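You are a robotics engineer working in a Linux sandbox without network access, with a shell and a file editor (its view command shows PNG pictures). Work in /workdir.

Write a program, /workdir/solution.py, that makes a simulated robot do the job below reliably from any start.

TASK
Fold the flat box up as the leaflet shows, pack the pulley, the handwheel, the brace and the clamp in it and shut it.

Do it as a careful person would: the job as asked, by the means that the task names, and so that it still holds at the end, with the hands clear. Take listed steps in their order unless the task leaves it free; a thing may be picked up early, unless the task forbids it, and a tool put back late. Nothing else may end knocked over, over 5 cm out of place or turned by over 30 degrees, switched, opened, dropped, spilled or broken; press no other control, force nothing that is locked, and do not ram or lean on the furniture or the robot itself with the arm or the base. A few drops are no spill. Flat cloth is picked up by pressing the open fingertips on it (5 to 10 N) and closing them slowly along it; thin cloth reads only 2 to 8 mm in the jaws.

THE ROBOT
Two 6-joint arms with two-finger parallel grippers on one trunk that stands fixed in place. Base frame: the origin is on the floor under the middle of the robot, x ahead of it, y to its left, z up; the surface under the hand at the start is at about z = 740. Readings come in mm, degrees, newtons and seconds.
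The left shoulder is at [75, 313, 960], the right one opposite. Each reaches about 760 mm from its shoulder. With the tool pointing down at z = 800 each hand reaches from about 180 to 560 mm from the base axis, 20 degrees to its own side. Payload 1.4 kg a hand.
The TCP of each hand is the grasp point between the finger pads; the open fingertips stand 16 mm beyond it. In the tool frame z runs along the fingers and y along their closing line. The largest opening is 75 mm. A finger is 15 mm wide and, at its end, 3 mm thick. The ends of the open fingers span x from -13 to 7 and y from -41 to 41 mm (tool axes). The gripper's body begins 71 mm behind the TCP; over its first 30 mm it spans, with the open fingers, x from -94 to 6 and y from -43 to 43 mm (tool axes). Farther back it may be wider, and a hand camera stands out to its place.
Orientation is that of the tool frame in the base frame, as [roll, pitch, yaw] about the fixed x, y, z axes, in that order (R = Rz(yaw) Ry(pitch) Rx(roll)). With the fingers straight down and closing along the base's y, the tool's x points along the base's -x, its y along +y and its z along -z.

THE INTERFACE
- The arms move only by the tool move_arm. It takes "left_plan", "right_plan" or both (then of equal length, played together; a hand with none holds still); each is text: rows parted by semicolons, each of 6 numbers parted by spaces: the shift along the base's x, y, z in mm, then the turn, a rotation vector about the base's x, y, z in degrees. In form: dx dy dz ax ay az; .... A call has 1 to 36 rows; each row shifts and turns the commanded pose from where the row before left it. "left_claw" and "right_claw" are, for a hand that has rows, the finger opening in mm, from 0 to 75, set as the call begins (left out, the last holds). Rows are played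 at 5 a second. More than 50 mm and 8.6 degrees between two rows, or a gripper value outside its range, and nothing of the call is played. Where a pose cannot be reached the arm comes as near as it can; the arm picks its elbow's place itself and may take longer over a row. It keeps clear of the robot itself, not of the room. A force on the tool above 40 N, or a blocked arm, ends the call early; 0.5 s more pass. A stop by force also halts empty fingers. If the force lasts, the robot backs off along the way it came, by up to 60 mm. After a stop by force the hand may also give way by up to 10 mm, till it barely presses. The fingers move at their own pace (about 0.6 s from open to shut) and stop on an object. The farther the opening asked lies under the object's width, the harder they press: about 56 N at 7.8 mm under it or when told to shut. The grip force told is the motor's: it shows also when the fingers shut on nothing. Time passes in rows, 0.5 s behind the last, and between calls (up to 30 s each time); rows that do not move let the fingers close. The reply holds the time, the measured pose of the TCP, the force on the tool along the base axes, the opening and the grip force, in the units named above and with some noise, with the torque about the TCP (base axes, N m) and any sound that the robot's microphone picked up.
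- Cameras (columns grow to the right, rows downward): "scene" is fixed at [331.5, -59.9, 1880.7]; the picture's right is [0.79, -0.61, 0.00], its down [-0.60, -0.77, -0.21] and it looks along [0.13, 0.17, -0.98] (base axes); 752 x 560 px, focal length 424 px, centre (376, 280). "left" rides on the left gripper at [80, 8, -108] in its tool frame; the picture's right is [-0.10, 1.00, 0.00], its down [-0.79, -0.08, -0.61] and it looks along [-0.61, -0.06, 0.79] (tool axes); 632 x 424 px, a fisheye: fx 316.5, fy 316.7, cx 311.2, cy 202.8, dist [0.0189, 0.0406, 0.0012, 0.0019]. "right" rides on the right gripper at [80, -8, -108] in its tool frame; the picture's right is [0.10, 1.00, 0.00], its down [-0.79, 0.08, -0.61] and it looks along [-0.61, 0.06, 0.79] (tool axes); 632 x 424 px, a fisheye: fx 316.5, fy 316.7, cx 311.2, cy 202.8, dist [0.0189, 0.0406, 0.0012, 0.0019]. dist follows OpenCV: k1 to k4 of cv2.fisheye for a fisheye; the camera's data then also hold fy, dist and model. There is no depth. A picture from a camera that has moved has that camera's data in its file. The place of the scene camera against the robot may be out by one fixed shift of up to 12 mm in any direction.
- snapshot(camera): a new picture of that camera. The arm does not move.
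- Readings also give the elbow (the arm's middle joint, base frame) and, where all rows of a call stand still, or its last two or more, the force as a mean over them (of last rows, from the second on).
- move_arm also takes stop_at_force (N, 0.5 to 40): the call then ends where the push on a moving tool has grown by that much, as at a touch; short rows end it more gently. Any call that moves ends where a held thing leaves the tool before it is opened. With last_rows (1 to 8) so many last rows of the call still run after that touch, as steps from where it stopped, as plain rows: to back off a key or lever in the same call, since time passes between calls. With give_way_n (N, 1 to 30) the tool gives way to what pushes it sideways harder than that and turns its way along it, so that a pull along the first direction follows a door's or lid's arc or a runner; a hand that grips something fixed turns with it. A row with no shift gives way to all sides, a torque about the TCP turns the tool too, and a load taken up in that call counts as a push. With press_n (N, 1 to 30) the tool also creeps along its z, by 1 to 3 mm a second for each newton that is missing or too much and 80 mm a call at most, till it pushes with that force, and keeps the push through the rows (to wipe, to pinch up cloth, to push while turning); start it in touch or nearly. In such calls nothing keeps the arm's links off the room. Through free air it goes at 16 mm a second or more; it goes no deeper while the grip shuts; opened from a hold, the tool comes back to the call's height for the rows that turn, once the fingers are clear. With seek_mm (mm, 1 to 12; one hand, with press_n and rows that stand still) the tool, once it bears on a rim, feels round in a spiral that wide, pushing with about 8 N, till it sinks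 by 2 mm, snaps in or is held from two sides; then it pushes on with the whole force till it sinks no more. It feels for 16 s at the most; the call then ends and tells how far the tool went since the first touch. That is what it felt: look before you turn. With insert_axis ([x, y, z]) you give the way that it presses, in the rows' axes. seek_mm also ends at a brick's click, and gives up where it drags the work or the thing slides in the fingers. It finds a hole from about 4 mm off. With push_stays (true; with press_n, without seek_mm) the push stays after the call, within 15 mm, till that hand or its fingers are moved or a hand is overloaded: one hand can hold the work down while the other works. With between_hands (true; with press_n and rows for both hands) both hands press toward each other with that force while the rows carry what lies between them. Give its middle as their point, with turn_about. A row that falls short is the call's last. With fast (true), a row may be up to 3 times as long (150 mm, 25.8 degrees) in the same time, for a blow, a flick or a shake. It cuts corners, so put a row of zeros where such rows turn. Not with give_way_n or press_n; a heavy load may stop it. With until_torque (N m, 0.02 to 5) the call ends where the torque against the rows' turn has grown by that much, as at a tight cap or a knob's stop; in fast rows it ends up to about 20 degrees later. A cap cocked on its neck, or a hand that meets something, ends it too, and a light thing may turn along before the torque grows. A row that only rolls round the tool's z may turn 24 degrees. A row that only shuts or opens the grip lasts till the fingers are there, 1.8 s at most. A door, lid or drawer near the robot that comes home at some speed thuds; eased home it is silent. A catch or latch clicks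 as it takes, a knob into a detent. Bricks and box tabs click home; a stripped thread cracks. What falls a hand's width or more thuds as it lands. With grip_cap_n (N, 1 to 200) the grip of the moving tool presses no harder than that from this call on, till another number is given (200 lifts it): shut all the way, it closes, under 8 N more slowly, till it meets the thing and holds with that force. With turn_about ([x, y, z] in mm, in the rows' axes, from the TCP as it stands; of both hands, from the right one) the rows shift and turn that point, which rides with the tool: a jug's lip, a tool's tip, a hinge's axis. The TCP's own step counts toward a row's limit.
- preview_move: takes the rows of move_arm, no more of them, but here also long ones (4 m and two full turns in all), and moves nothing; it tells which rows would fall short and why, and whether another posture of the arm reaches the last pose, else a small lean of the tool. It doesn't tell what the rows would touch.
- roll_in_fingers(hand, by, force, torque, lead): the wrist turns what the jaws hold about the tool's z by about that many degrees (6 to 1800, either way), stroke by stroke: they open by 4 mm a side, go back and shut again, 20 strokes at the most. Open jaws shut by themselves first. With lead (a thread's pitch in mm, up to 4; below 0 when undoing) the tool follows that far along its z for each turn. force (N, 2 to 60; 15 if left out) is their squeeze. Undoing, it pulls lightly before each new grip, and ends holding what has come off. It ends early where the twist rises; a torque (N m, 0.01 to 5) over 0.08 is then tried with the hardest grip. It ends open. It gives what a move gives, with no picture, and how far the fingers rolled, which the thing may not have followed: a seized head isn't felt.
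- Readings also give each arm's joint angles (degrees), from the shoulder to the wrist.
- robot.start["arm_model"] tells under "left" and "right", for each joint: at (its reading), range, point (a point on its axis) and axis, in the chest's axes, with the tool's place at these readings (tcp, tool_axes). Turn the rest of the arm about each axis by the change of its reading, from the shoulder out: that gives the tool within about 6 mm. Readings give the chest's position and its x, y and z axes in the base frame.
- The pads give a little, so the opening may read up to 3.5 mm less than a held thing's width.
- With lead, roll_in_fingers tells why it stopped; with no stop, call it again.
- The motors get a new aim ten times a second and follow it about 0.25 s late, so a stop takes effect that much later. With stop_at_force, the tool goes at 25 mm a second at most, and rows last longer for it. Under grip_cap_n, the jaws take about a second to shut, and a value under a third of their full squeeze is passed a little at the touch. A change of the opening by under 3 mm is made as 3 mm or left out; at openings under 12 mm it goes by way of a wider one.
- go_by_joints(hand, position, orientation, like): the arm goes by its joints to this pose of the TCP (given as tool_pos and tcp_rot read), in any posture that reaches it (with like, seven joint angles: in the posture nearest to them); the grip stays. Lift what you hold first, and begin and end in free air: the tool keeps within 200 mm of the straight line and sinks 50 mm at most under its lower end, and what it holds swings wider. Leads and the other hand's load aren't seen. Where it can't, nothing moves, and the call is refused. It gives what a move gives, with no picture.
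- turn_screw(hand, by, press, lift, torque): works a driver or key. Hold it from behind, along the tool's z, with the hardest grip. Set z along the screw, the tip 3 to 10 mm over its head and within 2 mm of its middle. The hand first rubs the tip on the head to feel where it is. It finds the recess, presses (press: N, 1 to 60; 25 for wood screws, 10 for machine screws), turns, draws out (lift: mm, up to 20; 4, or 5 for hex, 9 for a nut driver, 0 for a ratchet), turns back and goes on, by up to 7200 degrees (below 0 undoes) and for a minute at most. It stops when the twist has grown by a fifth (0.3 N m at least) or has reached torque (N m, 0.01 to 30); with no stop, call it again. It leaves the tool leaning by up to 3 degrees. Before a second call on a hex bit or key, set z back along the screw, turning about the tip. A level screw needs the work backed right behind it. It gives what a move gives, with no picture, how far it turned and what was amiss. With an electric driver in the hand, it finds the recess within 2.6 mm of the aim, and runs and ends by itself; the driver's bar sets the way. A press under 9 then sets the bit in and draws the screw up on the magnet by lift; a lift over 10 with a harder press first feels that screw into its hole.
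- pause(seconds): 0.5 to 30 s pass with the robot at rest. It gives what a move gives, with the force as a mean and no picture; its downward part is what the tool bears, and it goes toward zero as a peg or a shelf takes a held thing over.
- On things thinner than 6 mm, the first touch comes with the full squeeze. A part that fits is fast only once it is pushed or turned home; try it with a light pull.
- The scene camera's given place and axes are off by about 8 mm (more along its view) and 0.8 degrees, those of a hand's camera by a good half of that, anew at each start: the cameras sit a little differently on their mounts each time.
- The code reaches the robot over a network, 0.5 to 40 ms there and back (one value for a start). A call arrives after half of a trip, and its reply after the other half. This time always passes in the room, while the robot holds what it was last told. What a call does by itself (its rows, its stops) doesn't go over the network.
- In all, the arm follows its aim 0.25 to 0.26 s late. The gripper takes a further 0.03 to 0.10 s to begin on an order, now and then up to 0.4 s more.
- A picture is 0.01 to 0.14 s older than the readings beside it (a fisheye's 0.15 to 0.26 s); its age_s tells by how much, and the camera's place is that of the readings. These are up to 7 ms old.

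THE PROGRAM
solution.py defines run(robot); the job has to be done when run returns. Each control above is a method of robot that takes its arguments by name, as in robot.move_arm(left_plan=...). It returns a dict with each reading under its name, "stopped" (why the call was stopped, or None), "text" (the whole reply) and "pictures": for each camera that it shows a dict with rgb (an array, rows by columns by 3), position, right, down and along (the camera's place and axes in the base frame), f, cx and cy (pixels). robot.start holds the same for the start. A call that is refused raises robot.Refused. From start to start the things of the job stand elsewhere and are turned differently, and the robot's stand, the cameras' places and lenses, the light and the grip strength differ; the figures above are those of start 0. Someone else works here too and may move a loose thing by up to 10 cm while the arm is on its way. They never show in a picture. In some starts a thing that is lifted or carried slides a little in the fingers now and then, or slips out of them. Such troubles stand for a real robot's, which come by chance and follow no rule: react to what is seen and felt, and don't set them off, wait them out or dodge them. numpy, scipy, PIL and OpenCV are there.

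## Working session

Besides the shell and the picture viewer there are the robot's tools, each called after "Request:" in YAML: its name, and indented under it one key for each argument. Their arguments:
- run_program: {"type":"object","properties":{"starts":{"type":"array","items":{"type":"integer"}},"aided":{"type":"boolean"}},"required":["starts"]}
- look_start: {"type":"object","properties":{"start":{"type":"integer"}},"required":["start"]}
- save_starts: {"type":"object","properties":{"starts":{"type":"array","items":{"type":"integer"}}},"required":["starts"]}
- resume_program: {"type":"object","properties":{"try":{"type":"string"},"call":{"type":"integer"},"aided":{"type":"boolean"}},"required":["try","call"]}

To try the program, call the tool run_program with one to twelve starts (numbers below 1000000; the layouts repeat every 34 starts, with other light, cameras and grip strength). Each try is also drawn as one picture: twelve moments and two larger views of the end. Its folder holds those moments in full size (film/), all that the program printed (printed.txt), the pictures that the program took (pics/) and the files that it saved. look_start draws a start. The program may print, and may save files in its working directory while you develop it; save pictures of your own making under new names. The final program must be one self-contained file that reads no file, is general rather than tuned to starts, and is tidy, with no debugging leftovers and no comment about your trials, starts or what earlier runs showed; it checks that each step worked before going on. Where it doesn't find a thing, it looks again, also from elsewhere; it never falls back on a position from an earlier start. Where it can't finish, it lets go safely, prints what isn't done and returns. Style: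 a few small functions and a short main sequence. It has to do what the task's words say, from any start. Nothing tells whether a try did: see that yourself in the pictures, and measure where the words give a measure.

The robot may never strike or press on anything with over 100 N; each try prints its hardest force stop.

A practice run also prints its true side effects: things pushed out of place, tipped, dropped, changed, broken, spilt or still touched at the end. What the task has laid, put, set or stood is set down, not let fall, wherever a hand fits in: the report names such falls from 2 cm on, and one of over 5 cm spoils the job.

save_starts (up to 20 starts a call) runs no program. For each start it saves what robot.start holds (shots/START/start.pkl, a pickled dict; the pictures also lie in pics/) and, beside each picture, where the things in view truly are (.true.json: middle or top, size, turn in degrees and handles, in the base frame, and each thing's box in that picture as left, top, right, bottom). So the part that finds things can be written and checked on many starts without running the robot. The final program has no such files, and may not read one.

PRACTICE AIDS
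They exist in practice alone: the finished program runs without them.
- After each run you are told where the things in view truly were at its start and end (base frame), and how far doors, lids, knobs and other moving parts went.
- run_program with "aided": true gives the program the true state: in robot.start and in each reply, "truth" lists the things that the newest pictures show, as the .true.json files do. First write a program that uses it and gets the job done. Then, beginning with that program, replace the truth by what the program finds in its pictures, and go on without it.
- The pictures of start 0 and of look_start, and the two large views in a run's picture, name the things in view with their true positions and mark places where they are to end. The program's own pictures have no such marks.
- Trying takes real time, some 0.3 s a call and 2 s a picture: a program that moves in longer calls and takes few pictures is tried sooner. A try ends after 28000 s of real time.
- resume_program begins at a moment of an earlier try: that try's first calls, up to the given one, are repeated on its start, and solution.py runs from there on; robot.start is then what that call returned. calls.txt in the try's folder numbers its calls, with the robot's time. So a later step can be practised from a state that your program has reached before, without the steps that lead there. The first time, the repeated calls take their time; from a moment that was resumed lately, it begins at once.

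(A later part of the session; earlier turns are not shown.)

Request:
run_program:
  starts: [684,692,706,709,712,713,747,781]
  aided: true

```text
start 684: the program ran to its end; ended at 294 s after 123 calls; force stops 0; side effects: none; picture: runs/133_start684/film.png
truly, at the start (base frame, mm): flat box middle [480.0, -304.0, 742.0], turned -19.0 degrees; pulley middle [301.0, 204.0, 753.0], turned -88.0 degrees; flat box inside top [481.0, -303.0, 744.0], turned -19.0 degrees; handwheel middle [303.0, 127.0, 753.0], turned -78.0 degrees; brace middle [379.0, 207.0, 753.0], turned -96.0 degrees; clamp middle [381.0, 129.0, 753.0], turned -63.0 degrees; order tray middle [341.0, 167.0, 745.0], turned -88.0 degrees; flat box left back ear middle [401.0, -164.0, 742.0], turned to -0.0 degrees (shut 90.0, open 0.0); flat box left side middle [366.0, -266.0, 742.0], turned to 0.1 degrees (shut 90.0, open 0.0); flat box left lid wing middle [444.0, -66.0, 742.0], turned to 0.0 degrees (shut 90.0, open 0.0); flat box back wall middle [515.0, -202.0, 742.0], turned to -0.1 degrees (shut 90.0, open 0.0); flat box left front ear middle [331.0, -370.0, 742.0], turned to 0.0 degrees (shut 90.0, open 0.0); flat box lid middle [548.0, -104.0, 742.0], turned to -0.0 degrees (shut 90.0, open 0.0); flat box lid flap middle [580.0, -11.0, 742.0], turned to -0.0 degrees (shut 90.0, open 0.0); flat box front wall middle [445.0, -407.0, 742.0], turned to -0.0 degrees (shut 90.0, open 0.0); flat box wall top middle [436.0, -433.0, 742.0], turned to -0.0 degrees (shut 90.0, open 0.0)
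truly, at the end (base frame, mm): flat box middle [344.0, -205.0, 741.0], turned 179.0 degrees; pulley middle [301.0, 204.0, 753.0], turned -88.0 degrees; flat box inside top [344.0, -206.0, 743.0], turned 179.0 degrees; handwheel middle [303.0, 127.0, 753.0], turned -78.0 degrees; brace middle [379.0, 207.0, 753.0], turned -96.0 degrees; clamp middle [381.0, 129.0, 753.0], turned -63.0 degrees; flat box right lid wing middle [229.0, -417.0, 742.0], turned to 0.8 degrees (shut 90.0, open 0.0); flat box lid flap middle [337.0, -515.0, 742.0], turned to 0.3 degrees (shut 90.0, open 0.0); flat box lid middle [339.0, -416.0, 742.0], turned to -0.0 degrees (shut 90.0, open 0.0); flat box right back ear middle [221.0, -310.0, 742.0], turned to 0.1 degrees (shut 90.0, open 0.0); flat box back wall middle [342.0, -313.0, 742.0], turned to 0.0 degrees (shut 90.0, open 0.0); flat box left lid wing middle [450.0, -421.0, 742.0], turned to 0.2 degrees (shut 90.0, open 0.0); flat box left back ear middle [462.0, -315.0, 742.0], turned to 0.5 degrees (shut 90.0, open 0.0); flat box right side middle [223.0, -202.0, 742.0], turned to 0.1 degrees (shut 90.0, open 0.0); fan carrier middle [586.0, 489.0, 764.0], turned 0.0 degrees; folded teal t-shirt middle [411.0, -791.0, 771.0], turned -89.0 degrees
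truly, parts that move: flat box left back ear turns from 90 (shut) to 0 (open) degrees: -0 at the start, -0 to 0.6 on the way, 0.5 at the end; flat box left side turns from 90 (shut) to 0 (open) degrees: 0.1 at the start, -0.2 to 0.3 on the way, 0.3 at the end; flat box left lid wing turns from 90 (shut) to 0 (open) degrees: 0 at the start, 0 to 0.2 on the way, 0.2 at the end; flat box back wall turns from 90 (shut) to 0 (open) degrees: -0.1 at the start, -0.1 to 0.1 on the way, 0 at the end; flat box left front ear turns from 90 (shut) to 0 (open) degrees: 0 at the start, 0 to 0.2 on the way, 0.2 at the end; flat box lid turns from 90 (shut) to 0 (open) degrees: -0 at the start, -0.1 to 0.1 on the way, -0 at the end; flat box lid flap turns from 90 (shut) to 0 (open) degrees: -0 at the start, -0 to 0.3 on the way, 0.3 at the end; flat box front wall turns from 90 (shut) to 0 (open) degrees: -0 at the start, -0.2 to 0.1 on the way, 0.1 at the end

start 692: the program ran to its end; ended at 128 s after 60 calls; force stops 0; side effects: none; picture: runs/133_start692/film.png
truly, at the start (base frame, mm): flat box middle [458.0, -187.0, 742.0], turned -172.0 degrees; pulley middle [444.0, 338.0, 753.0], turned -105.0 degrees; flat box inside top [458.0, -189.0, 744.0], turned -172.0 degrees; handwheel middle [424.0, 263.0, 753.0], turned -95.0 degrees; brace middle [520.0, 318.0, 753.0], turned -113.0 degrees; clamp middle [499.0, 242.0, 753.0], turned -80.0 degrees; flat box right front ear middle [323.0, -96.0, 742.0], turned to -0.0 degrees (shut 90.0, open 0.0); flat box right side middle [339.0, -205.0, 742.0], turned to 0.0 degrees (shut 90.0, open 0.0); flat box inner wall middle [434.0, -26.0, 742.0], turned to -0.0 degrees (shut 90.0, open 0.0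); flat box wall top middle [438.0, -53.0, 742.0], turned to -0.0 degrees (shut 90.0, open 0.0); flat box front wall middle [442.0, -80.0, 742.0], turned to -0.0 degrees (shut 90.0, open 0.0); fan carrier middle [536.0, 589.0, 764.0], turned 0.0 degrees; flat box right back ear middle [355.0, -311.0, 742.0], turned to 0.0 degrees (shut 90.0, open 0.0); flat box left front ear middle [561.0, -60.0, 743.0], turned to -0.0 degrees (shut 90.0, open 0.0); flat box back wall middle [474.0, -294.0, 742.0], turned to -0.0 degrees (shut 90.0, open 0.0); flat box left side middle [577.0, -169.0, 743.0], turned to 0.2 degrees (shut 90.0, open 0.0)
truly, at the end (base frame, mm): flat box middle [348.0, -205.0, 741.0], turned 179.0 degrees; pulley middle [444.0, 338.0, 753.0], turned -105.0 degrees; flat box inside top [348.0, -207.0, 743.0], turned 179.0 degrees; handwheel middle [424.0, 263.0, 753.0], turned -95.0 degrees; brace middle [520.0, 318.0, 753.0], turned -113.0 degrees; clamp middle [499.0, 242.0, 753.0], turned -80.0 degrees; flat box right lid wing middle [234.0, -418.0, 742.0], turned to 0.1 degrees (shut 90.0, open 0.0); flat box lid flap middle [343.0, -515.0, 741.0], turned to 0.0 degrees (shut 90.0, open 0.0); flat box lid middle [345.0, -417.0, 742.0], turned to -0.0 degrees (shut 90.0, open 0.0); flat box right back ear middle [226.0, -311.0, 742.0], turned to 0.2 degrees (shut 90.0, open 0.0); folded teal t-shirt middle [361.0, -691.0, 771.0], turned -89.0 degrees; flat box back wall middle [347.0, -314.0, 742.0], turned to 0.0 degrees (shut 90.0, open 0.0); folded teal t-shirt middle [370.0, -687.0, 750.0], turned -91.0 degrees; flat box left lid wing middle [455.0, -422.0, 742.0], turned to 0.0 degrees (shut 90.0, open 0.0); fan carrier middle [536.0, 589.0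, 764.0], turned 0.0 degrees; flat box left back ear middle [467.0, -315.0, 742.0], turned to 0.0 degrees (shut 90.0, open 0.0)
truly, parts that move: flat box right front ear turns from 90 (shut) to 0 (open) degrees: -0 at the start, -0 to -0 on the way, 0 at the end; flat box right side turns from 90 (shut) to 0 (open) degrees: 0 at the start, 0 to 0.2 on the way, 0.2 at the end; flat box inner wall turns from 90 (shut) to 0 (open) degrees: -0 at the start, -0 to -0 on the way, 0 at the end; flat box wall top turns from 90 (shut) to 0 (open) degrees: -0 at the start, -0.1 to -0 on the way, -0 at the end; flat box front wall turns from 90 (shut) to 0 (open) degrees: -0 at the start, -0 to 0.1 on the way, 0.1 at the end; flat box right back ear turns from 90 (shut) to 0 (open) degrees: 0 at the start, 0 to 0.2 on the way, 0.2 at the end; flat box left front ear turns from 90 (shut) to 0 (open) degrees: -0 at the start, -0 to -0 on the way, 0 at the end; flat box back wall turns from 90 (shut) to 0 (open) degrees: -0 at the start, -0 to 0.1 on the way, 0 at the end

start 706: the program ran to its end; ended at 126 s after 59 calls; force stops 0; side effects: none; picture: runs/133_start706/film.png
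truly, at the start (base frame, mm): flat box middle [503.0, -153.0, 742.0], turned -136.0 degrees; pulley middle [486.0, 290.0, 753.0], turned -66.0 degrees; flat box inside top [504.0, -154.0, 744.0], turned -136.0 degrees; handwheel middle [519.0, 219.0, 753.0], turned -56.0 degrees; brace middle [557.0, 322.0, 753.0], turned -74.0 degrees; clamp middle [590.0, 251.0, 753.0], turned -41.0 degrees; flat box right front ear middle [340.0, -157.0, 742.0], turned to 0.0 degrees (shut 90.0, open 0.0); flat box inner wall middle [390.0, -35.0, 742.0], turned to -0.0 degrees (shut 90.0, open 0.0); flat box wall top middle [409.0, -55.0, 742.0], turned to -0.0 degrees (shut 90.0, open 0.0); flat box front wall middle [428.0, -75.0, 742.0], turned to -0.0 degrees (shut 90.0, open 0.0); flat box right side middle [415.0, -236.0, 742.0], turned to 0.0 degrees (shut 90.0, open 0.0); flat box left front ear middle [514.0, 10.0, 743.0], turned to -0.0 degrees (shut 90.0, open 0.0); flat box right back ear middle [490.0, -314.0, 742.0], turned to -0.0 degrees (shut 90.0, open 0.0); flat box left side middle [590.0, -70.0, 743.0], turned to -0.0 degrees (shut 90.0, open 0.0); flat box back wall middle [577.0, -231.0, 742.0], turned to -0.0 degrees (shut 90.0, open 0.0); flat box left back ear middle [664.0, -148.0, 743.0], turned to -0.0 degrees (shut 90.0, open 0.0)
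truly, at the end (base frame, mm): flat box middle [332.0, -187.0, 742.0], turned -179.0 degrees; pulley middle [486.0, 290.0, 753.0], turned -66.0 degrees; flat box inside top [332.0, -189.0, 743.0], turned -179.0 degrees; handwheel middle [519.0, 219.0, 753.0], turned -56.0 degrees; brace middle [557.0, 322.0, 753.0], turned -74.0 degrees; clamp middle [590.0, 251.0, 753.0], turned -41.0 degrees; flat box lid flap middle [340.0, -497.0, 741.0], turned to -0.0 degrees (shut 90.0, open 0.0); flat box right lid wing middle [227.0, -404.0, 742.0], turned to 0.1 degrees (shut 90.0, open 0.0); flat box lid middle [337.0, -398.0, 742.0], turned to -0.0 degrees (shut 90.0, open 0.0); flat box right back ear middle [214.0, -298.0, 742.0], turned to 0.3 degrees (shut 90.0, open 0.0); flat box left lid wing middle [448.0, -399.0, 742.0], turned to 1.3 degrees (shut 90.0, open 0.0); flat box back wall middle [335.0, -295.0, 741.0], turned to 0.0 degrees (shut 90.0, open 0.0); folded teal t-shirt middle [461.0, -691.0, 771.0], turned -89.0 degrees; folded teal t-shirt middle [469.0, -687.0, 750.0], turned -91.0 degrees; flat box left back ear middle [455.0, -292.0, 742.0], turned to 0.3 degrees (shut 90.0, open 0.0); flat box right side middle [211.0, -190.0, 742.0], turned to 0.5 degrees (shut 90.0, open 0.0)
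truly, parts that move: flat box right front ear turns from 90 (shut) to 0 (open) degrees: 0 at the start, 0 to 0.3 on the way, 0.3 at the end; flat box inner wall turns from 90 (shut) to 0 (open) degrees: -0 at the start, -0 to 0.2 on the way, 0.2 at the end; flat box wall top turns from 90 (shut) to 0 (open) degrees: -0 at the start, -0.2 to -0 on the way, -0.2 at the end; flat box front wall turns from 90 (shut) to 0 (open) degrees: -0 at the start, -0 to 0.1 on the way, -0 at the end; flat box right side turns from 90 (shut) to 0 (open) degrees: 0 at the start, 0 to 0.5 on the way, 0.5 at the end; flat box left front ear turns from 90 (shut) to 0 (open) degrees: -0 at the start, -0 to -0 on the way, 0 at the end; flat box right back ear turns from 90 (shut) to 0 (open) degrees: -0 at the start, -0 to 0.3 on the way, 0.3 at the end; flat box left side turns from 90 (shut) to 0 (open) degrees: -0 at the start, -0 to 0.3 on the way, 0.3 at the end

start 709: the program ran to its end; ended at 309 s after 134 calls; force stops 0; side effects: none; picture: runs/133_start709/film.png
truly, at the start (base frame, mm): flat box middle [499.0, -370.0, 742.0], turned -5.0 degrees; pulley middle [408.0, 158.0, 753.0], turned 152.0 degrees; flat box inside top [499.0, -368.0, 744.0], turned -5.0 degrees; handwheel middle [339.0, 195.0, 753.0], turned 162.0 degrees; brace middle [372.0, 89.0, 753.0], turned 144.0 degrees; clamp middle [303.0, 126.0, 753.0], turned 177.0 degrees; flat box left back ear middle [389.0, -251.0, 742.0], turned to -0.0 degrees (shut 90.0, open 0.0); flat box left lid wing middle [409.0, -146.0, 742.0], turned to 0.0 degrees (shut 90.0, open 0.0); flat box left side middle [379.0, -359.0, 742.0], turned to 0.0 degrees (shut 90.0, open 0.0); flat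 box back wall middle [509.0, -262.0, 743.0], turned to -0.2 degrees (shut 90.0, open 0.0); flat box lid middle [519.0, -160.0, 742.0], turned to -0.0 degrees (shut 90.0, open 0.0); flat box left front ear middle [368.0, -468.0, 742.0], turned to 0.1 degrees (shut 90.0, open 0.0); flat box lid flap middle [528.0, -62.0, 742.0], turned to -0.0 degrees (shut 90.0, open 0.0); fan carrier middle [586.0, 439.0, 764.0], turned 0.0 degrees; flat box front wall middle [488.0, -478.0, 742.0], turned to -0.0 degrees (shut 90.0, open 0.0); flat box right back ear middle [629.0, -274.0, 743.0], turned to 0.1 degrees (shut 90.0, open 0.0)
truly, at the end (base frame, mm): flat box middle [339.0, -204.0, 742.0], turned -179.0 degrees; pulley middle [408.0, 158.0, 753.0], turned 152.0 degrees; flat box inside top [339.0, -206.0, 743.0], turned -179.0 degrees; handwheel middle [339.0, 195.0, 753.0], turned 162.0 degrees; brace middle [372.0, 89.0, 753.0], turned 144.0 degrees; clamp middle [303.0, 126.0, 753.0], turned 177.0 degrees; flat box right lid wing middle [230.0, -419.0, 742.0], turned to 0.3 degrees (shut 90.0, open 0.0); flat box lid flap middle [342.0, -514.0, 742.0], turned to 0.4 degrees (shut 90.0, open 0.0); flat box lid middle [341.0, -415.0, 741.0], turned to 0.0 degrees (shut 90.0, open 0.0); flat box right back ear middle [219.0, -313.0, 742.0], turned to 0.7 degrees (shut 90.0, open 0.0); flat box back wall middle [340.0, -312.0, 742.0], turned to -0.0 degrees (shut 90.0, open 0.0); flat box left lid wing middle [451.0, -417.0, 742.0], turned to 0.3 degrees (shut 90.0, open 0.0); flat box left back ear middle [460.0, -311.0, 742.0], turned to 0.2 degrees (shut 90.0, open 0.0); flat box right side middle [218.0, -205.0, 742.0], turned to 0.2 degrees (shut 90.0, open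 0.0); fan carrier middle [586.0, 439.0, 764.0], turned 0.0 degrees; folded teal t-shirt middle [411.0, -841.0, 771.0], turned -89.0 degrees
truly, parts that move: flat box left back ear turns from 90 (shut) to 0 (open) degrees: -0 at the start, -0 to 0.2 on the way, 0.2 at the end; flat box left lid wing turns from 90 (shut) to 0 (open) degrees: 0 at the start, 0 to 0.3 on the way, 0.3 at the end; flat box left side turns from 90 (shut) to 0 (open) degrees: 0 at the start, 0 to 0.3 on the way, 0.2 at the end; flat box back wall turns from 90 (shut) to 0 (open) degrees: -0.2 at the start, -0.2 to 0.1 on the way, -0 at the end; flat box lid turns from 90 (shut) to 0 (open) degrees: -0 at the start, -0 to -0 on the way, 0 at the end; flat box left front ear turns from 90 (shut) to 0 (open) degrees: 0.1 at the start, 0 to 0.2 on the way, 0.2 at the end; flat box lid flap turns from 90 (shut) to 0 (open) degrees: -0 at the start, -0 to 0.5 on the way, 0.4 at the end; flat box front wall turns from 90 (shut) to 0 (open) degrees: -0 at the start, -0 to 0.1 on the way, 0 at the end

start 712: the program ran to its end; ended at 238 s after 105 calls; force stops 0; side effects: none; picture: runs/133_start712/film.png
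truly, at the start (base frame, mm): flat box middle [429.0, -92.0, 741.0], turned -71.0 degrees; pulley middle [426.0, 138.0, 753.0], turned 51.0 degrees; flat box inside top [431.0, -91.0, 743.0], turned -71.0 degrees; handwheel middle [475.0, 199.0, 753.0], turned 61.0 degrees; brace middle [365.0, 187.0, 753.0], turned 43.0 degrees; clamp middle [414.0, 248.0, 753.0], turned 76.0 degrees; flat box left front ear middle [287.0, -13.0, 742.0], turned to 0.0 degrees (shut 90.0, open 0.0); flat box wall top middle [301.0, -135.0, 741.0], turned to 0.0 degrees (shut 90.0, open 0.0); flat box inner wall middle [275.0, -144.0, 741.0], turned to 0.0 degrees (shut 90.0, open 0.0); flat box front wall middle [327.0, -126.0, 742.0], turned to -0.0 degrees (shut 90.0, open 0.0); flat box left side middle [391.0, 23.0, 742.0], turned to 0.0 degrees (shut 90.0, open 0.0); order tray middle [420.0, 193.0, 745.0], turned 51.0 degrees; flat box right front ear middle [364.0, -241.0, 742.0], turned to -0.0 degrees (shut 90.0, open 0.0); flat box left back ear middle [493.0, 57.0, 741.0], turned to 0.0 degrees (shut 90.0, open 0.0); flat box right side middle [468.0, -206.0, 742.0], turned to 0.0 degrees (shut 90.0, open 0.0); flat box back wall middle [532.0, -57.0, 742.0], turned to 0.3 degrees (shut 90.0, open 0.0)
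truly, at the end (base frame, mm): flat box middle [336.0, -201.0, 741.0], turned 179.0 degrees; pulley middle [426.0, 138.0, 753.0], turned 51.0 degrees; flat box inside top [336.0, -203.0, 743.0], turned 179.0 degrees; handwheel middle [475.0, 199.0, 753.0], turned 61.0 degrees; brace middle [365.0, 187.0, 753.0], turned 43.0 degrees; clamp middle [414.0, 248.0, 753.0], turned 76.0 degrees; flat box lid flap middle [331.0, -511.0, 741.0], turned to -0.0 degrees (shut 90.0, open 0.0); flat box right lid wing middle [222.0, -414.0, 742.0], turned to 0.9 degrees (shut 90.0, open 0.0); flat box lid middle [332.0, -412.0, 742.0], turned to -0.0 degrees (shut 90.0, open 0.0); flat box right back ear middle [214.0, -307.0, 742.0], turned to 0.1 degrees (shut 90.0, open 0.0); flat box left lid wing middle [443.0, -417.0, 742.0], turned to 0.1 degrees (shut 90.0, open 0.0); flat box back wall middle [334.0, -309.0, 742.0], turned to 0.0 degrees (shut 90.0, open 0.0); flat box left back ear middle [454.0, -311.0, 742.0], turned to 0.3 degrees (shut 90.0, open 0.0); folded teal t-shirt middle [461.0, -741.0, 771.0], turned -89.0 degrees; flat box right side middle [215.0, -199.0, 742.0], turned to 0.2 degrees (shut 90.0, open 0.0); folded teal t-shirt middle [470.0, -737.0, 750.0], turned -91.0 degrees
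truly, parts that move: flat box left front ear turns from 90 (shut) to 0 (open) degrees: 0 at the start, 0 to 0 on the way, 0 at the end; flat box wall top turns from 90 (shut) to 0 (open) degrees: 0 at the start, -0.1 to 0 on the way, -0.1 at the end; flat box inner wall turns from 90 (shut) to 0 (open) degrees: 0 at the start, 0 to 0.2 on the way, 0.1 at the end; flat box front wall turns from 90 (shut) to 0 (open) degrees: -0 at the start, -0.3 to 0.1 on the way, 0.1 at the end; flat box left side turns from 90 (shut) to 0 (open) degrees: 0 at the start, -0.1 to 0.3 on the way, 0.3 at the end; flat box right front ear turns from 90 (shut) to 0 (open) degrees: -0 at the start, -0 to -0 on the way, 0 at the end; flat box left back ear turns from 90 (shut) to 0 (open) degrees: 0 at the start, 0 to 0.3 on the way, 0.3 at the end; flat box right side turns from 90 (shut) to 0 (open) degrees: 0 at the start, 0 to 0.3 on the way, 0.2 at the end

start 713: the program ran to its end; ended at 193 s after 84 calls; force stops 0; side effects: none; picture: runs/133_start713/film.png
truly, at the start (base frame, mm): flat box middle [465.0, -278.0, 743.0], turned -173.0 degrees; pulley middle [322.0, 182.0, 753.0], turned -167.0 degrees; flat box inside top [465.0, -280.0, 744.0], turned -173.0 degrees; handwheel middle [246.0, 164.0, 753.0], turned -157.0 degrees; brace middle [340.0, 106.0, 753.0], turned -175.0 degrees; clamp middle [264.0, 88.0, 753.0], turned -142.0 degrees; flat box right front ear middle [331.0, -185.0, 742.0], turned to -0.0 degrees (shut 90.0, open 0.0); order tray middle [293.0, 135.0, 745.0], turned -167.0 degrees; flat box right side middle [345.0, -294.0, 742.0], turned to 0.0 degrees (shut 90.0, open 0.0); flat box front wall middle [451.0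, -171.0, 743.0], turned to -0.0 degrees (shut 90.0, open 0.0); flat box wall top middle [447.0, -144.0, 742.0], turned to -0.0 degrees (shut 90.0, open 0.0); flat box inner wall middle [444.0, -117.0, 742.0], turned to -0.0 degrees (shut 90.0, open 0.0); flat box right back ear middle [359.0, -400.0, 742.0], turned to -0.0 degrees (shut 90.0, open 0.0); flat box back wall middle [478.0, -386.0, 742.0], turned to -0.1 degrees (shut 90.0, open 0.0); flat box left front ear middle [570.0, -154.0, 744.0], turned to -0.0 degrees (shut 90.0, open 0.0); flat box left side middle [584.0, -263.0, 744.0], turned to 0.6 degrees (shut 90.0, open 0.0)
truly, at the end (base frame, mm): flat box middle [356.0, -210.0, 741.0], turned 177.0 degrees; pulley middle [322.0, 182.0, 753.0], turned -167.0 degrees; flat box inside top [356.0, -212.0, 743.0], turned 177.0 degrees; handwheel middle [246.0, 164.0, 753.0], turned -157.0 degrees; brace middle [340.0, 106.0, 753.0], turned -175.0 degrees; clamp middle [264.0, 88.0, 753.0], turned -142.0 degrees; flat box right lid wing middle [234.0, -418.0, 742.0], turned to 0.2 degrees (shut 90.0, open 0.0); flat box lid flap middle [340.0, -519.0, 741.0], turned to 0.0 degrees (shut 90.0, open 0.0); flat box lid middle [345.0, -421.0, 742.0], turned to -0.0 degrees (shut 90.0, open 0.0); flat box right back ear middle [230.0, -311.0, 742.0], turned to 0.3 degrees (shut 90.0, open 0.0); flat box back wall middle [351.0, -318.0, 742.0], turned to 0.0 degrees (shut 90.0, open 0.0); flat box left lid wing middle [455.0, -430.0, 742.0], turned to 0.1 degrees (shut 90.0, open 0.0); fan carrier middle [536.0, 489.0, 764.0], turned 0.0 degrees; flat box left back ear middle [471.0, -324.0, 742.0], turned to 0.2 degrees (shut 90.0, open 0.0); flat box right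 side middle [236.0, -203.0, 742.0], turned to 0.3 degrees (shut 90.0, open 0.0); folded teal t-shirt middle [361.0, -791.0, 771.0], turned -89.0 degrees
truly, parts that move: flat box right front ear turns from 90 (shut) to 0 (open) degrees: -0 at the start, -0 to -0 on the way, 0 at the end; flat box right side turns from 90 (shut) to 0 (open) degrees: 0 at the start, 0 to 0.3 on the way, 0.3 at the end; flat box front wall turns from 90 (shut) to 0 (open) degrees: -0 at the start, -0.1 to 0.1 on the way, 0.1 at the end; flat box wall top turns from 90 (shut) to 0 (open) degrees: -0 at the start, -0.1 to 0.3 on the way, -0.1 at the end; flat box inner wall turns from 90 (shut) to 0 (open) degrees: -0 at the start, -0 to 0.1 on the way, 0.1 at the end; flat box right back ear turns from 90 (shut) to 0 (open) degrees: -0 at the start, -0 to 0.3 on the way, 0.3 at the end; flat box back wall turns from 90 (shut) to 0 (open) degrees: -0.1 at the start, -0.1 to 0.1 on the way, 0 at the end; flat box left front ear turns from 90 (shut) to 0 (open) degrees: -0 at the start, -0 to -0 on the way, -0 at the end

start 747: the program ran to its end; ended at 194 s after 81 calls; force stops 0; side effects: none; picture: runs/133_start747/film.png
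truly, at the start (base frame, mm): flat box middle [465.0, -278.0, 743.0], turned -173.0 degrees; pulley middle [322.0, 182.0, 753.0], turned -167.0 degrees; flat box inside top [465.0, -280.0, 744.0], turned -173.0 degrees; handwheel middle [246.0, 164.0, 753.0], turned -157.0 degrees; brace middle [340.0, 106.0, 753.0], turned -175.0 degrees; clamp middle [264.0, 88.0, 753.0], turned -142.0 degrees; order tray middle [293.0, 135.0, 745.0], turned -167.0 degrees; flat box right front ear middle [331.0, -185.0, 742.0], turned to -0.0 degrees (shut 90.0, open 0.0); flat box right side middle [345.0, -294.0, 742.0], turned to 0.0 degrees (shut 90.0, open 0.0); flat box front wall middle [451.0, -171.0, 743.0], turned to -0.0 degrees (shut 90.0, open 0.0); flat box wall top middle [447.0, -144.0, 742.0], turned to -0.0 degrees (shut 90.0, open 0.0); flat box inner wall middle [444.0, -117.0, 742.0], turned to -0.0 degrees (shut 90.0, open 0.0); flat box right back ear middle [359.0, -400.0, 742.0], turned to -0.0 degrees (shut 90.0, open 0.0); flat box back wall middle [478.0, -386.0, 742.0], turned to -0.1 degrees (shut 90.0, open 0.0); flat box left front ear middle [570.0, -154.0, 744.0], turned to -0.0 degrees (shut 90.0, open 0.0); flat box left side middle [584.0, -263.0, 744.0], turned to 0.6 degrees (shut 90.0, open 0.0)
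truly, at the end (base frame, mm): flat box middle [359.0, -206.0, 741.0], turned 177.0 degrees; pulley middle [322.0, 182.0, 753.0], turned -167.0 degrees; flat box inside top [359.0, -208.0, 743.0], turned 177.0 degrees; handwheel middle [246.0, 164.0, 753.0], turned -157.0 degrees; brace middle [340.0, 106.0, 753.0], turned -175.0 degrees; clamp middle [264.0, 88.0, 753.0], turned -142.0 degrees; flat box right lid wing middle [239.0, -415.0, 742.0], turned to 0.1 degrees (shut 90.0, open 0.0); flat box lid flap middle [345.0, -516.0, 741.0], turned to 0.0 degrees (shut 90.0, open 0.0); flat box lid middle [349.0, -417.0, 742.0], turned to -0.0 degrees (shut 90.0, open 0.0); flat box right back ear middle [234.0, -308.0, 742.0], turned to 0.2 degrees (shut 90.0, open 0.0); flat box back wall middle [354.0, -314.0, 742.0], turned to 0.0 degrees (shut 90.0, open 0.0); flat box left lid wing middle [459.0, -426.0, 742.0], turned to 0.1 degrees (shut 90.0, open 0.0); fan carrier middle [536.0, 489.0, 764.0], turned 0.0 degrees; flat box left back ear middle [474.0, -319.0, 742.0], turned to 0.0 degrees (shut 90.0, open 0.0); flat box right side middle [238.0, -201.0, 742.0], turned to 0.2 degrees (shut 90.0, open 0.0); folded teal t-shirt middle [361.0, -791.0, 771.0], turned -89.0 degrees
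truly, parts that move: flat box right front ear turns from 90 (shut) to 0 (open) degrees: -0 at the start, -0 to 0.2 on the way, 0.2 at the end; flat box right side turns from 90 (shut) to 0 (open) degrees: 0 at the start, 0 to 0.3 on the way, 0.2 at the end; flat box front wall turns from 90 (shut) to 0 (open) degrees: -0 at the start, -0 to 0.1 on the way, 0.1 at the end; flat box wall top turns from 90 (shut) to 0 (open) degrees: -0 at the start, -0.1 to 0.3 on the way, -0.1 at the end; flat box inner wall turns from 90 (shut) to 0 (open) degrees: -0 at the start, -0 to 0.1 on the way, 0.1 at the end; flat box right back ear turns from 90 (shut) to 0 (open) degrees: -0 at the start, -0 to 0.2 on the way, 0.2 at the end; flat box back wall turns from 90 (shut) to 0 (open) degrees: -0.1 at the start, -0.2 to 0.1 on the way, 0 at the end; flat box left front ear turns from 90 (shut) to 0 (open) degrees: -0 at the start, -0 to 0.1 on the way, 0.1 at the end

start 781: the program ran to its end; ended at 210 s after 93 calls; force stops 0; side effects: none; picture: runs/133_start781/film.png
truly, at the start (base frame, mm): flat box middle [465.0, -278.0, 743.0], turned -173.0 degrees; pulley middle [322.0, 182.0, 753.0], turned -167.0 degrees; flat box inside top [465.0, -280.0, 744.0], turned -173.0 degrees; handwheel middle [246.0, 164.0, 753.0], turned -157.0 degrees; brace middle [340.0, 106.0, 753.0], turned -175.0 degrees; clamp middle [264.0, 88.0, 753.0], turned -142.0 degrees; flat box right front ear middle [331.0, -185.0, 742.0], turned to -0.0 degrees (shut 90.0, open 0.0); order tray middle [293.0, 135.0, 745.0], turned -167.0 degrees; flat box front wall middle [451.0, -171.0, 743.0], turned to -0.0 degrees (shut 90.0, open 0.0); flat box wall top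 middle [447.0, -144.0, 742.0], turned to -0.0 degrees (shut 90.0, open 0.0); flat box right side middle [345.0, -294.0, 742.0], turned to 0.0 degrees (shut 90.0, open 0.0); flat box inner wall middle [444.0, -117.0, 742.0], turned to -0.0 degrees (shut 90.0, open 0.0); flat box right back ear middle [359.0, -400.0, 742.0], turned to -0.0 degrees (shut 90.0, open 0.0); flat box left front ear middle [570.0, -154.0, 744.0], turned to -0.0 degrees (shut 90.0, open 0.0); flat box back wall middle [478.0, -386.0, 742.0], turned to -0.1 degrees (shut 90.0, open 0.0); flat box left side middle [584.0, -263.0, 744.0], turned to 0.6 degrees (shut 90.0, open 0.0)
truly, at the end (base frame, mm): flat box middle [358.0, -208.0, 741.0], turned 177.0 degrees; pulley middle [322.0, 182.0, 753.0], turned -167.0 degrees; flat box inside top [358.0, -210.0, 743.0], turned 177.0 degrees; handwheel middle [246.0, 164.0, 753.0], turned -157.0 degrees; brace middle [340.0, 106.0, 753.0], turned -175.0 degrees; clamp middle [264.0, 88.0, 753.0], turned -142.0 degrees; flat box right lid wing middle [238.0, -417.0, 742.0], turned to 0.2 degrees (shut 90.0, open 0.0); flat box lid flap middle [344.0, -518.0, 742.0], turned to 0.0 degrees (shut 90.0, open 0.0); flat box lid middle [348.0, -419.0, 742.0], turned to -0.0 degrees (shut 90.0, open 0.0); flat box right back ear middle [233.0, -310.0, 742.0], turned to 0.3 degrees (shut 90.0, open 0.0); flat box back wall middle [353.0, -316.0, 742.0], turned to 0.0 degrees (shut 90.0, open 0.0); flat box left lid wing middle [459.0, -427.0, 742.0], turned to 0.1 degrees (shut 90.0, open 0.0); fan carrier middle [536.0, 489.0, 764.0], turned 0.0 degrees; flat box left back ear middle [474.0, -321.0, 742.0], turned to 0.3 degrees (shut 90.0, open 0.0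); flat box right side middle [238.0, -203.0, 742.0], turned to 0.2 degrees (shut 90.0, open 0.0); folded teal t-shirt middle [361.0, -791.0, 771.0], turned -89.0 degrees
truly, parts that move: flat box right front ear turns from 90 (shut) to 0 (open) degrees: -0 at the start, -0 to 0.3 on the way, 0.3 at the end; flat box front wall turns from 90 (shut) to 0 (open) degrees: -0 at the start, -0.2 to 0.1 on the way, 0 at the end; flat box wall top turns from 90 (shut) to 0 (open) degrees: -0 at the start, -0.1 to 0.6 on the way, -0.1 at the end; flat box right side turns from 90 (shut) to 0 (open) degrees: 0 at the start, -0.1 to 0.2 on the way, 0.2 at the end; flat box inner wall turns from 90 (shut) to 0 (open) degrees: -0 at the start, -0 to 0.1 on the way, 0.1 at the end; flat box right back ear turns from 90 (shut) to 0 (open) degrees: -0 at the start, -0 to 0.3 on the way, 0.3 at the end; flat box left front ear turns from 90 (shut) to 0 (open) degrees: -0 at the start, -0 to 0.2 on the way, 0.2 at the end; flat box back wall turns from 90 (shut) to 0 (open) degrees: -0.1 at the start, -0.3 to 0.1 on the way, 0 at the end
```

```bash
cd /workdir && ls && cat dev/final.sh && ls src && wc -l src/*.py && grep -h "touched\|stray\|brush\|MISHAP\|STOP" runs/133*/log.txt | head -40
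```

```text
__pycache__
dev
log.txt
moves.txt
pics
runs
shots
solution.py
src
start0
view
cd /workdir; cat src/*.py | grep -v '# dev$' > solution.py; python3 -m py_compile solution.py
a_math.py
b_box.py
c_vision.py
d_hands.py
e_table.py
f_survey.py
g_crease.py
h_walls.py
i_lid.py
j_pack.py
k_main.py
  135 src/a_math.py
   82 src/b_box.py
  294 src/c_vision.py
  231 src/d_hands.py
   64 src/e_table.py
  269 src/f_survey.py
  151 src/g_crease.py
  211 src/h_walls.py
  186 src/i_lid.py
  169 src/j_pack.py
   82 src/k_main.py
 1874 total
15 touched 13
27 strayed 26 [ 362.8 -304.9  -18.7]
27 brush [ 598.8 -208.9]
39 strayed 0 [ 365.  -306.8  -18.8]
39 touched 0
15 touched 8
27 strayed 0 [ 346.8 -205.2 -170.7]
27 touched 0
15 touched 8
27 strayed 0 [ 415.8 -220.2 -134.8]
27 touched 0
15 touched 9
27 strayed 54 [ 383.  -377.    -5.4]
27 brush [ 586.  -330.8]
39 strayed 0 [ 386.  -381.6   -5.2]
39 touched 0
15 touched 12
27 strayed 0 [ 345. -123.  -71.]
27 touched 2
39 strayed 0 [ 249. -202.  -70.]
15 touched 9
27 strayed 138 [ 347.4 -297.  -170.9]
27 brush [ 504.3 -289.4]
39 strayed 0 [ 350.4 -302.  -170.9]
39 touched 0
15 touched 9
27 strayed 117 [ 349.2 -278.8 -171.3]
27 brush [ 504.2 -274.6]
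39 strayed 0 [ 370.  -282.4 -169.6]
39 touched 0
15 touched 9
27 strayed 122 [ 351.  -296.  -171.1]
27 brush [ 506.7 -291.3]
39 strayed 3 [ 400.4 -293.6 -165.9]
39 touched 2
51 strayed 0 [ 292.  -257.  -166.9]
```

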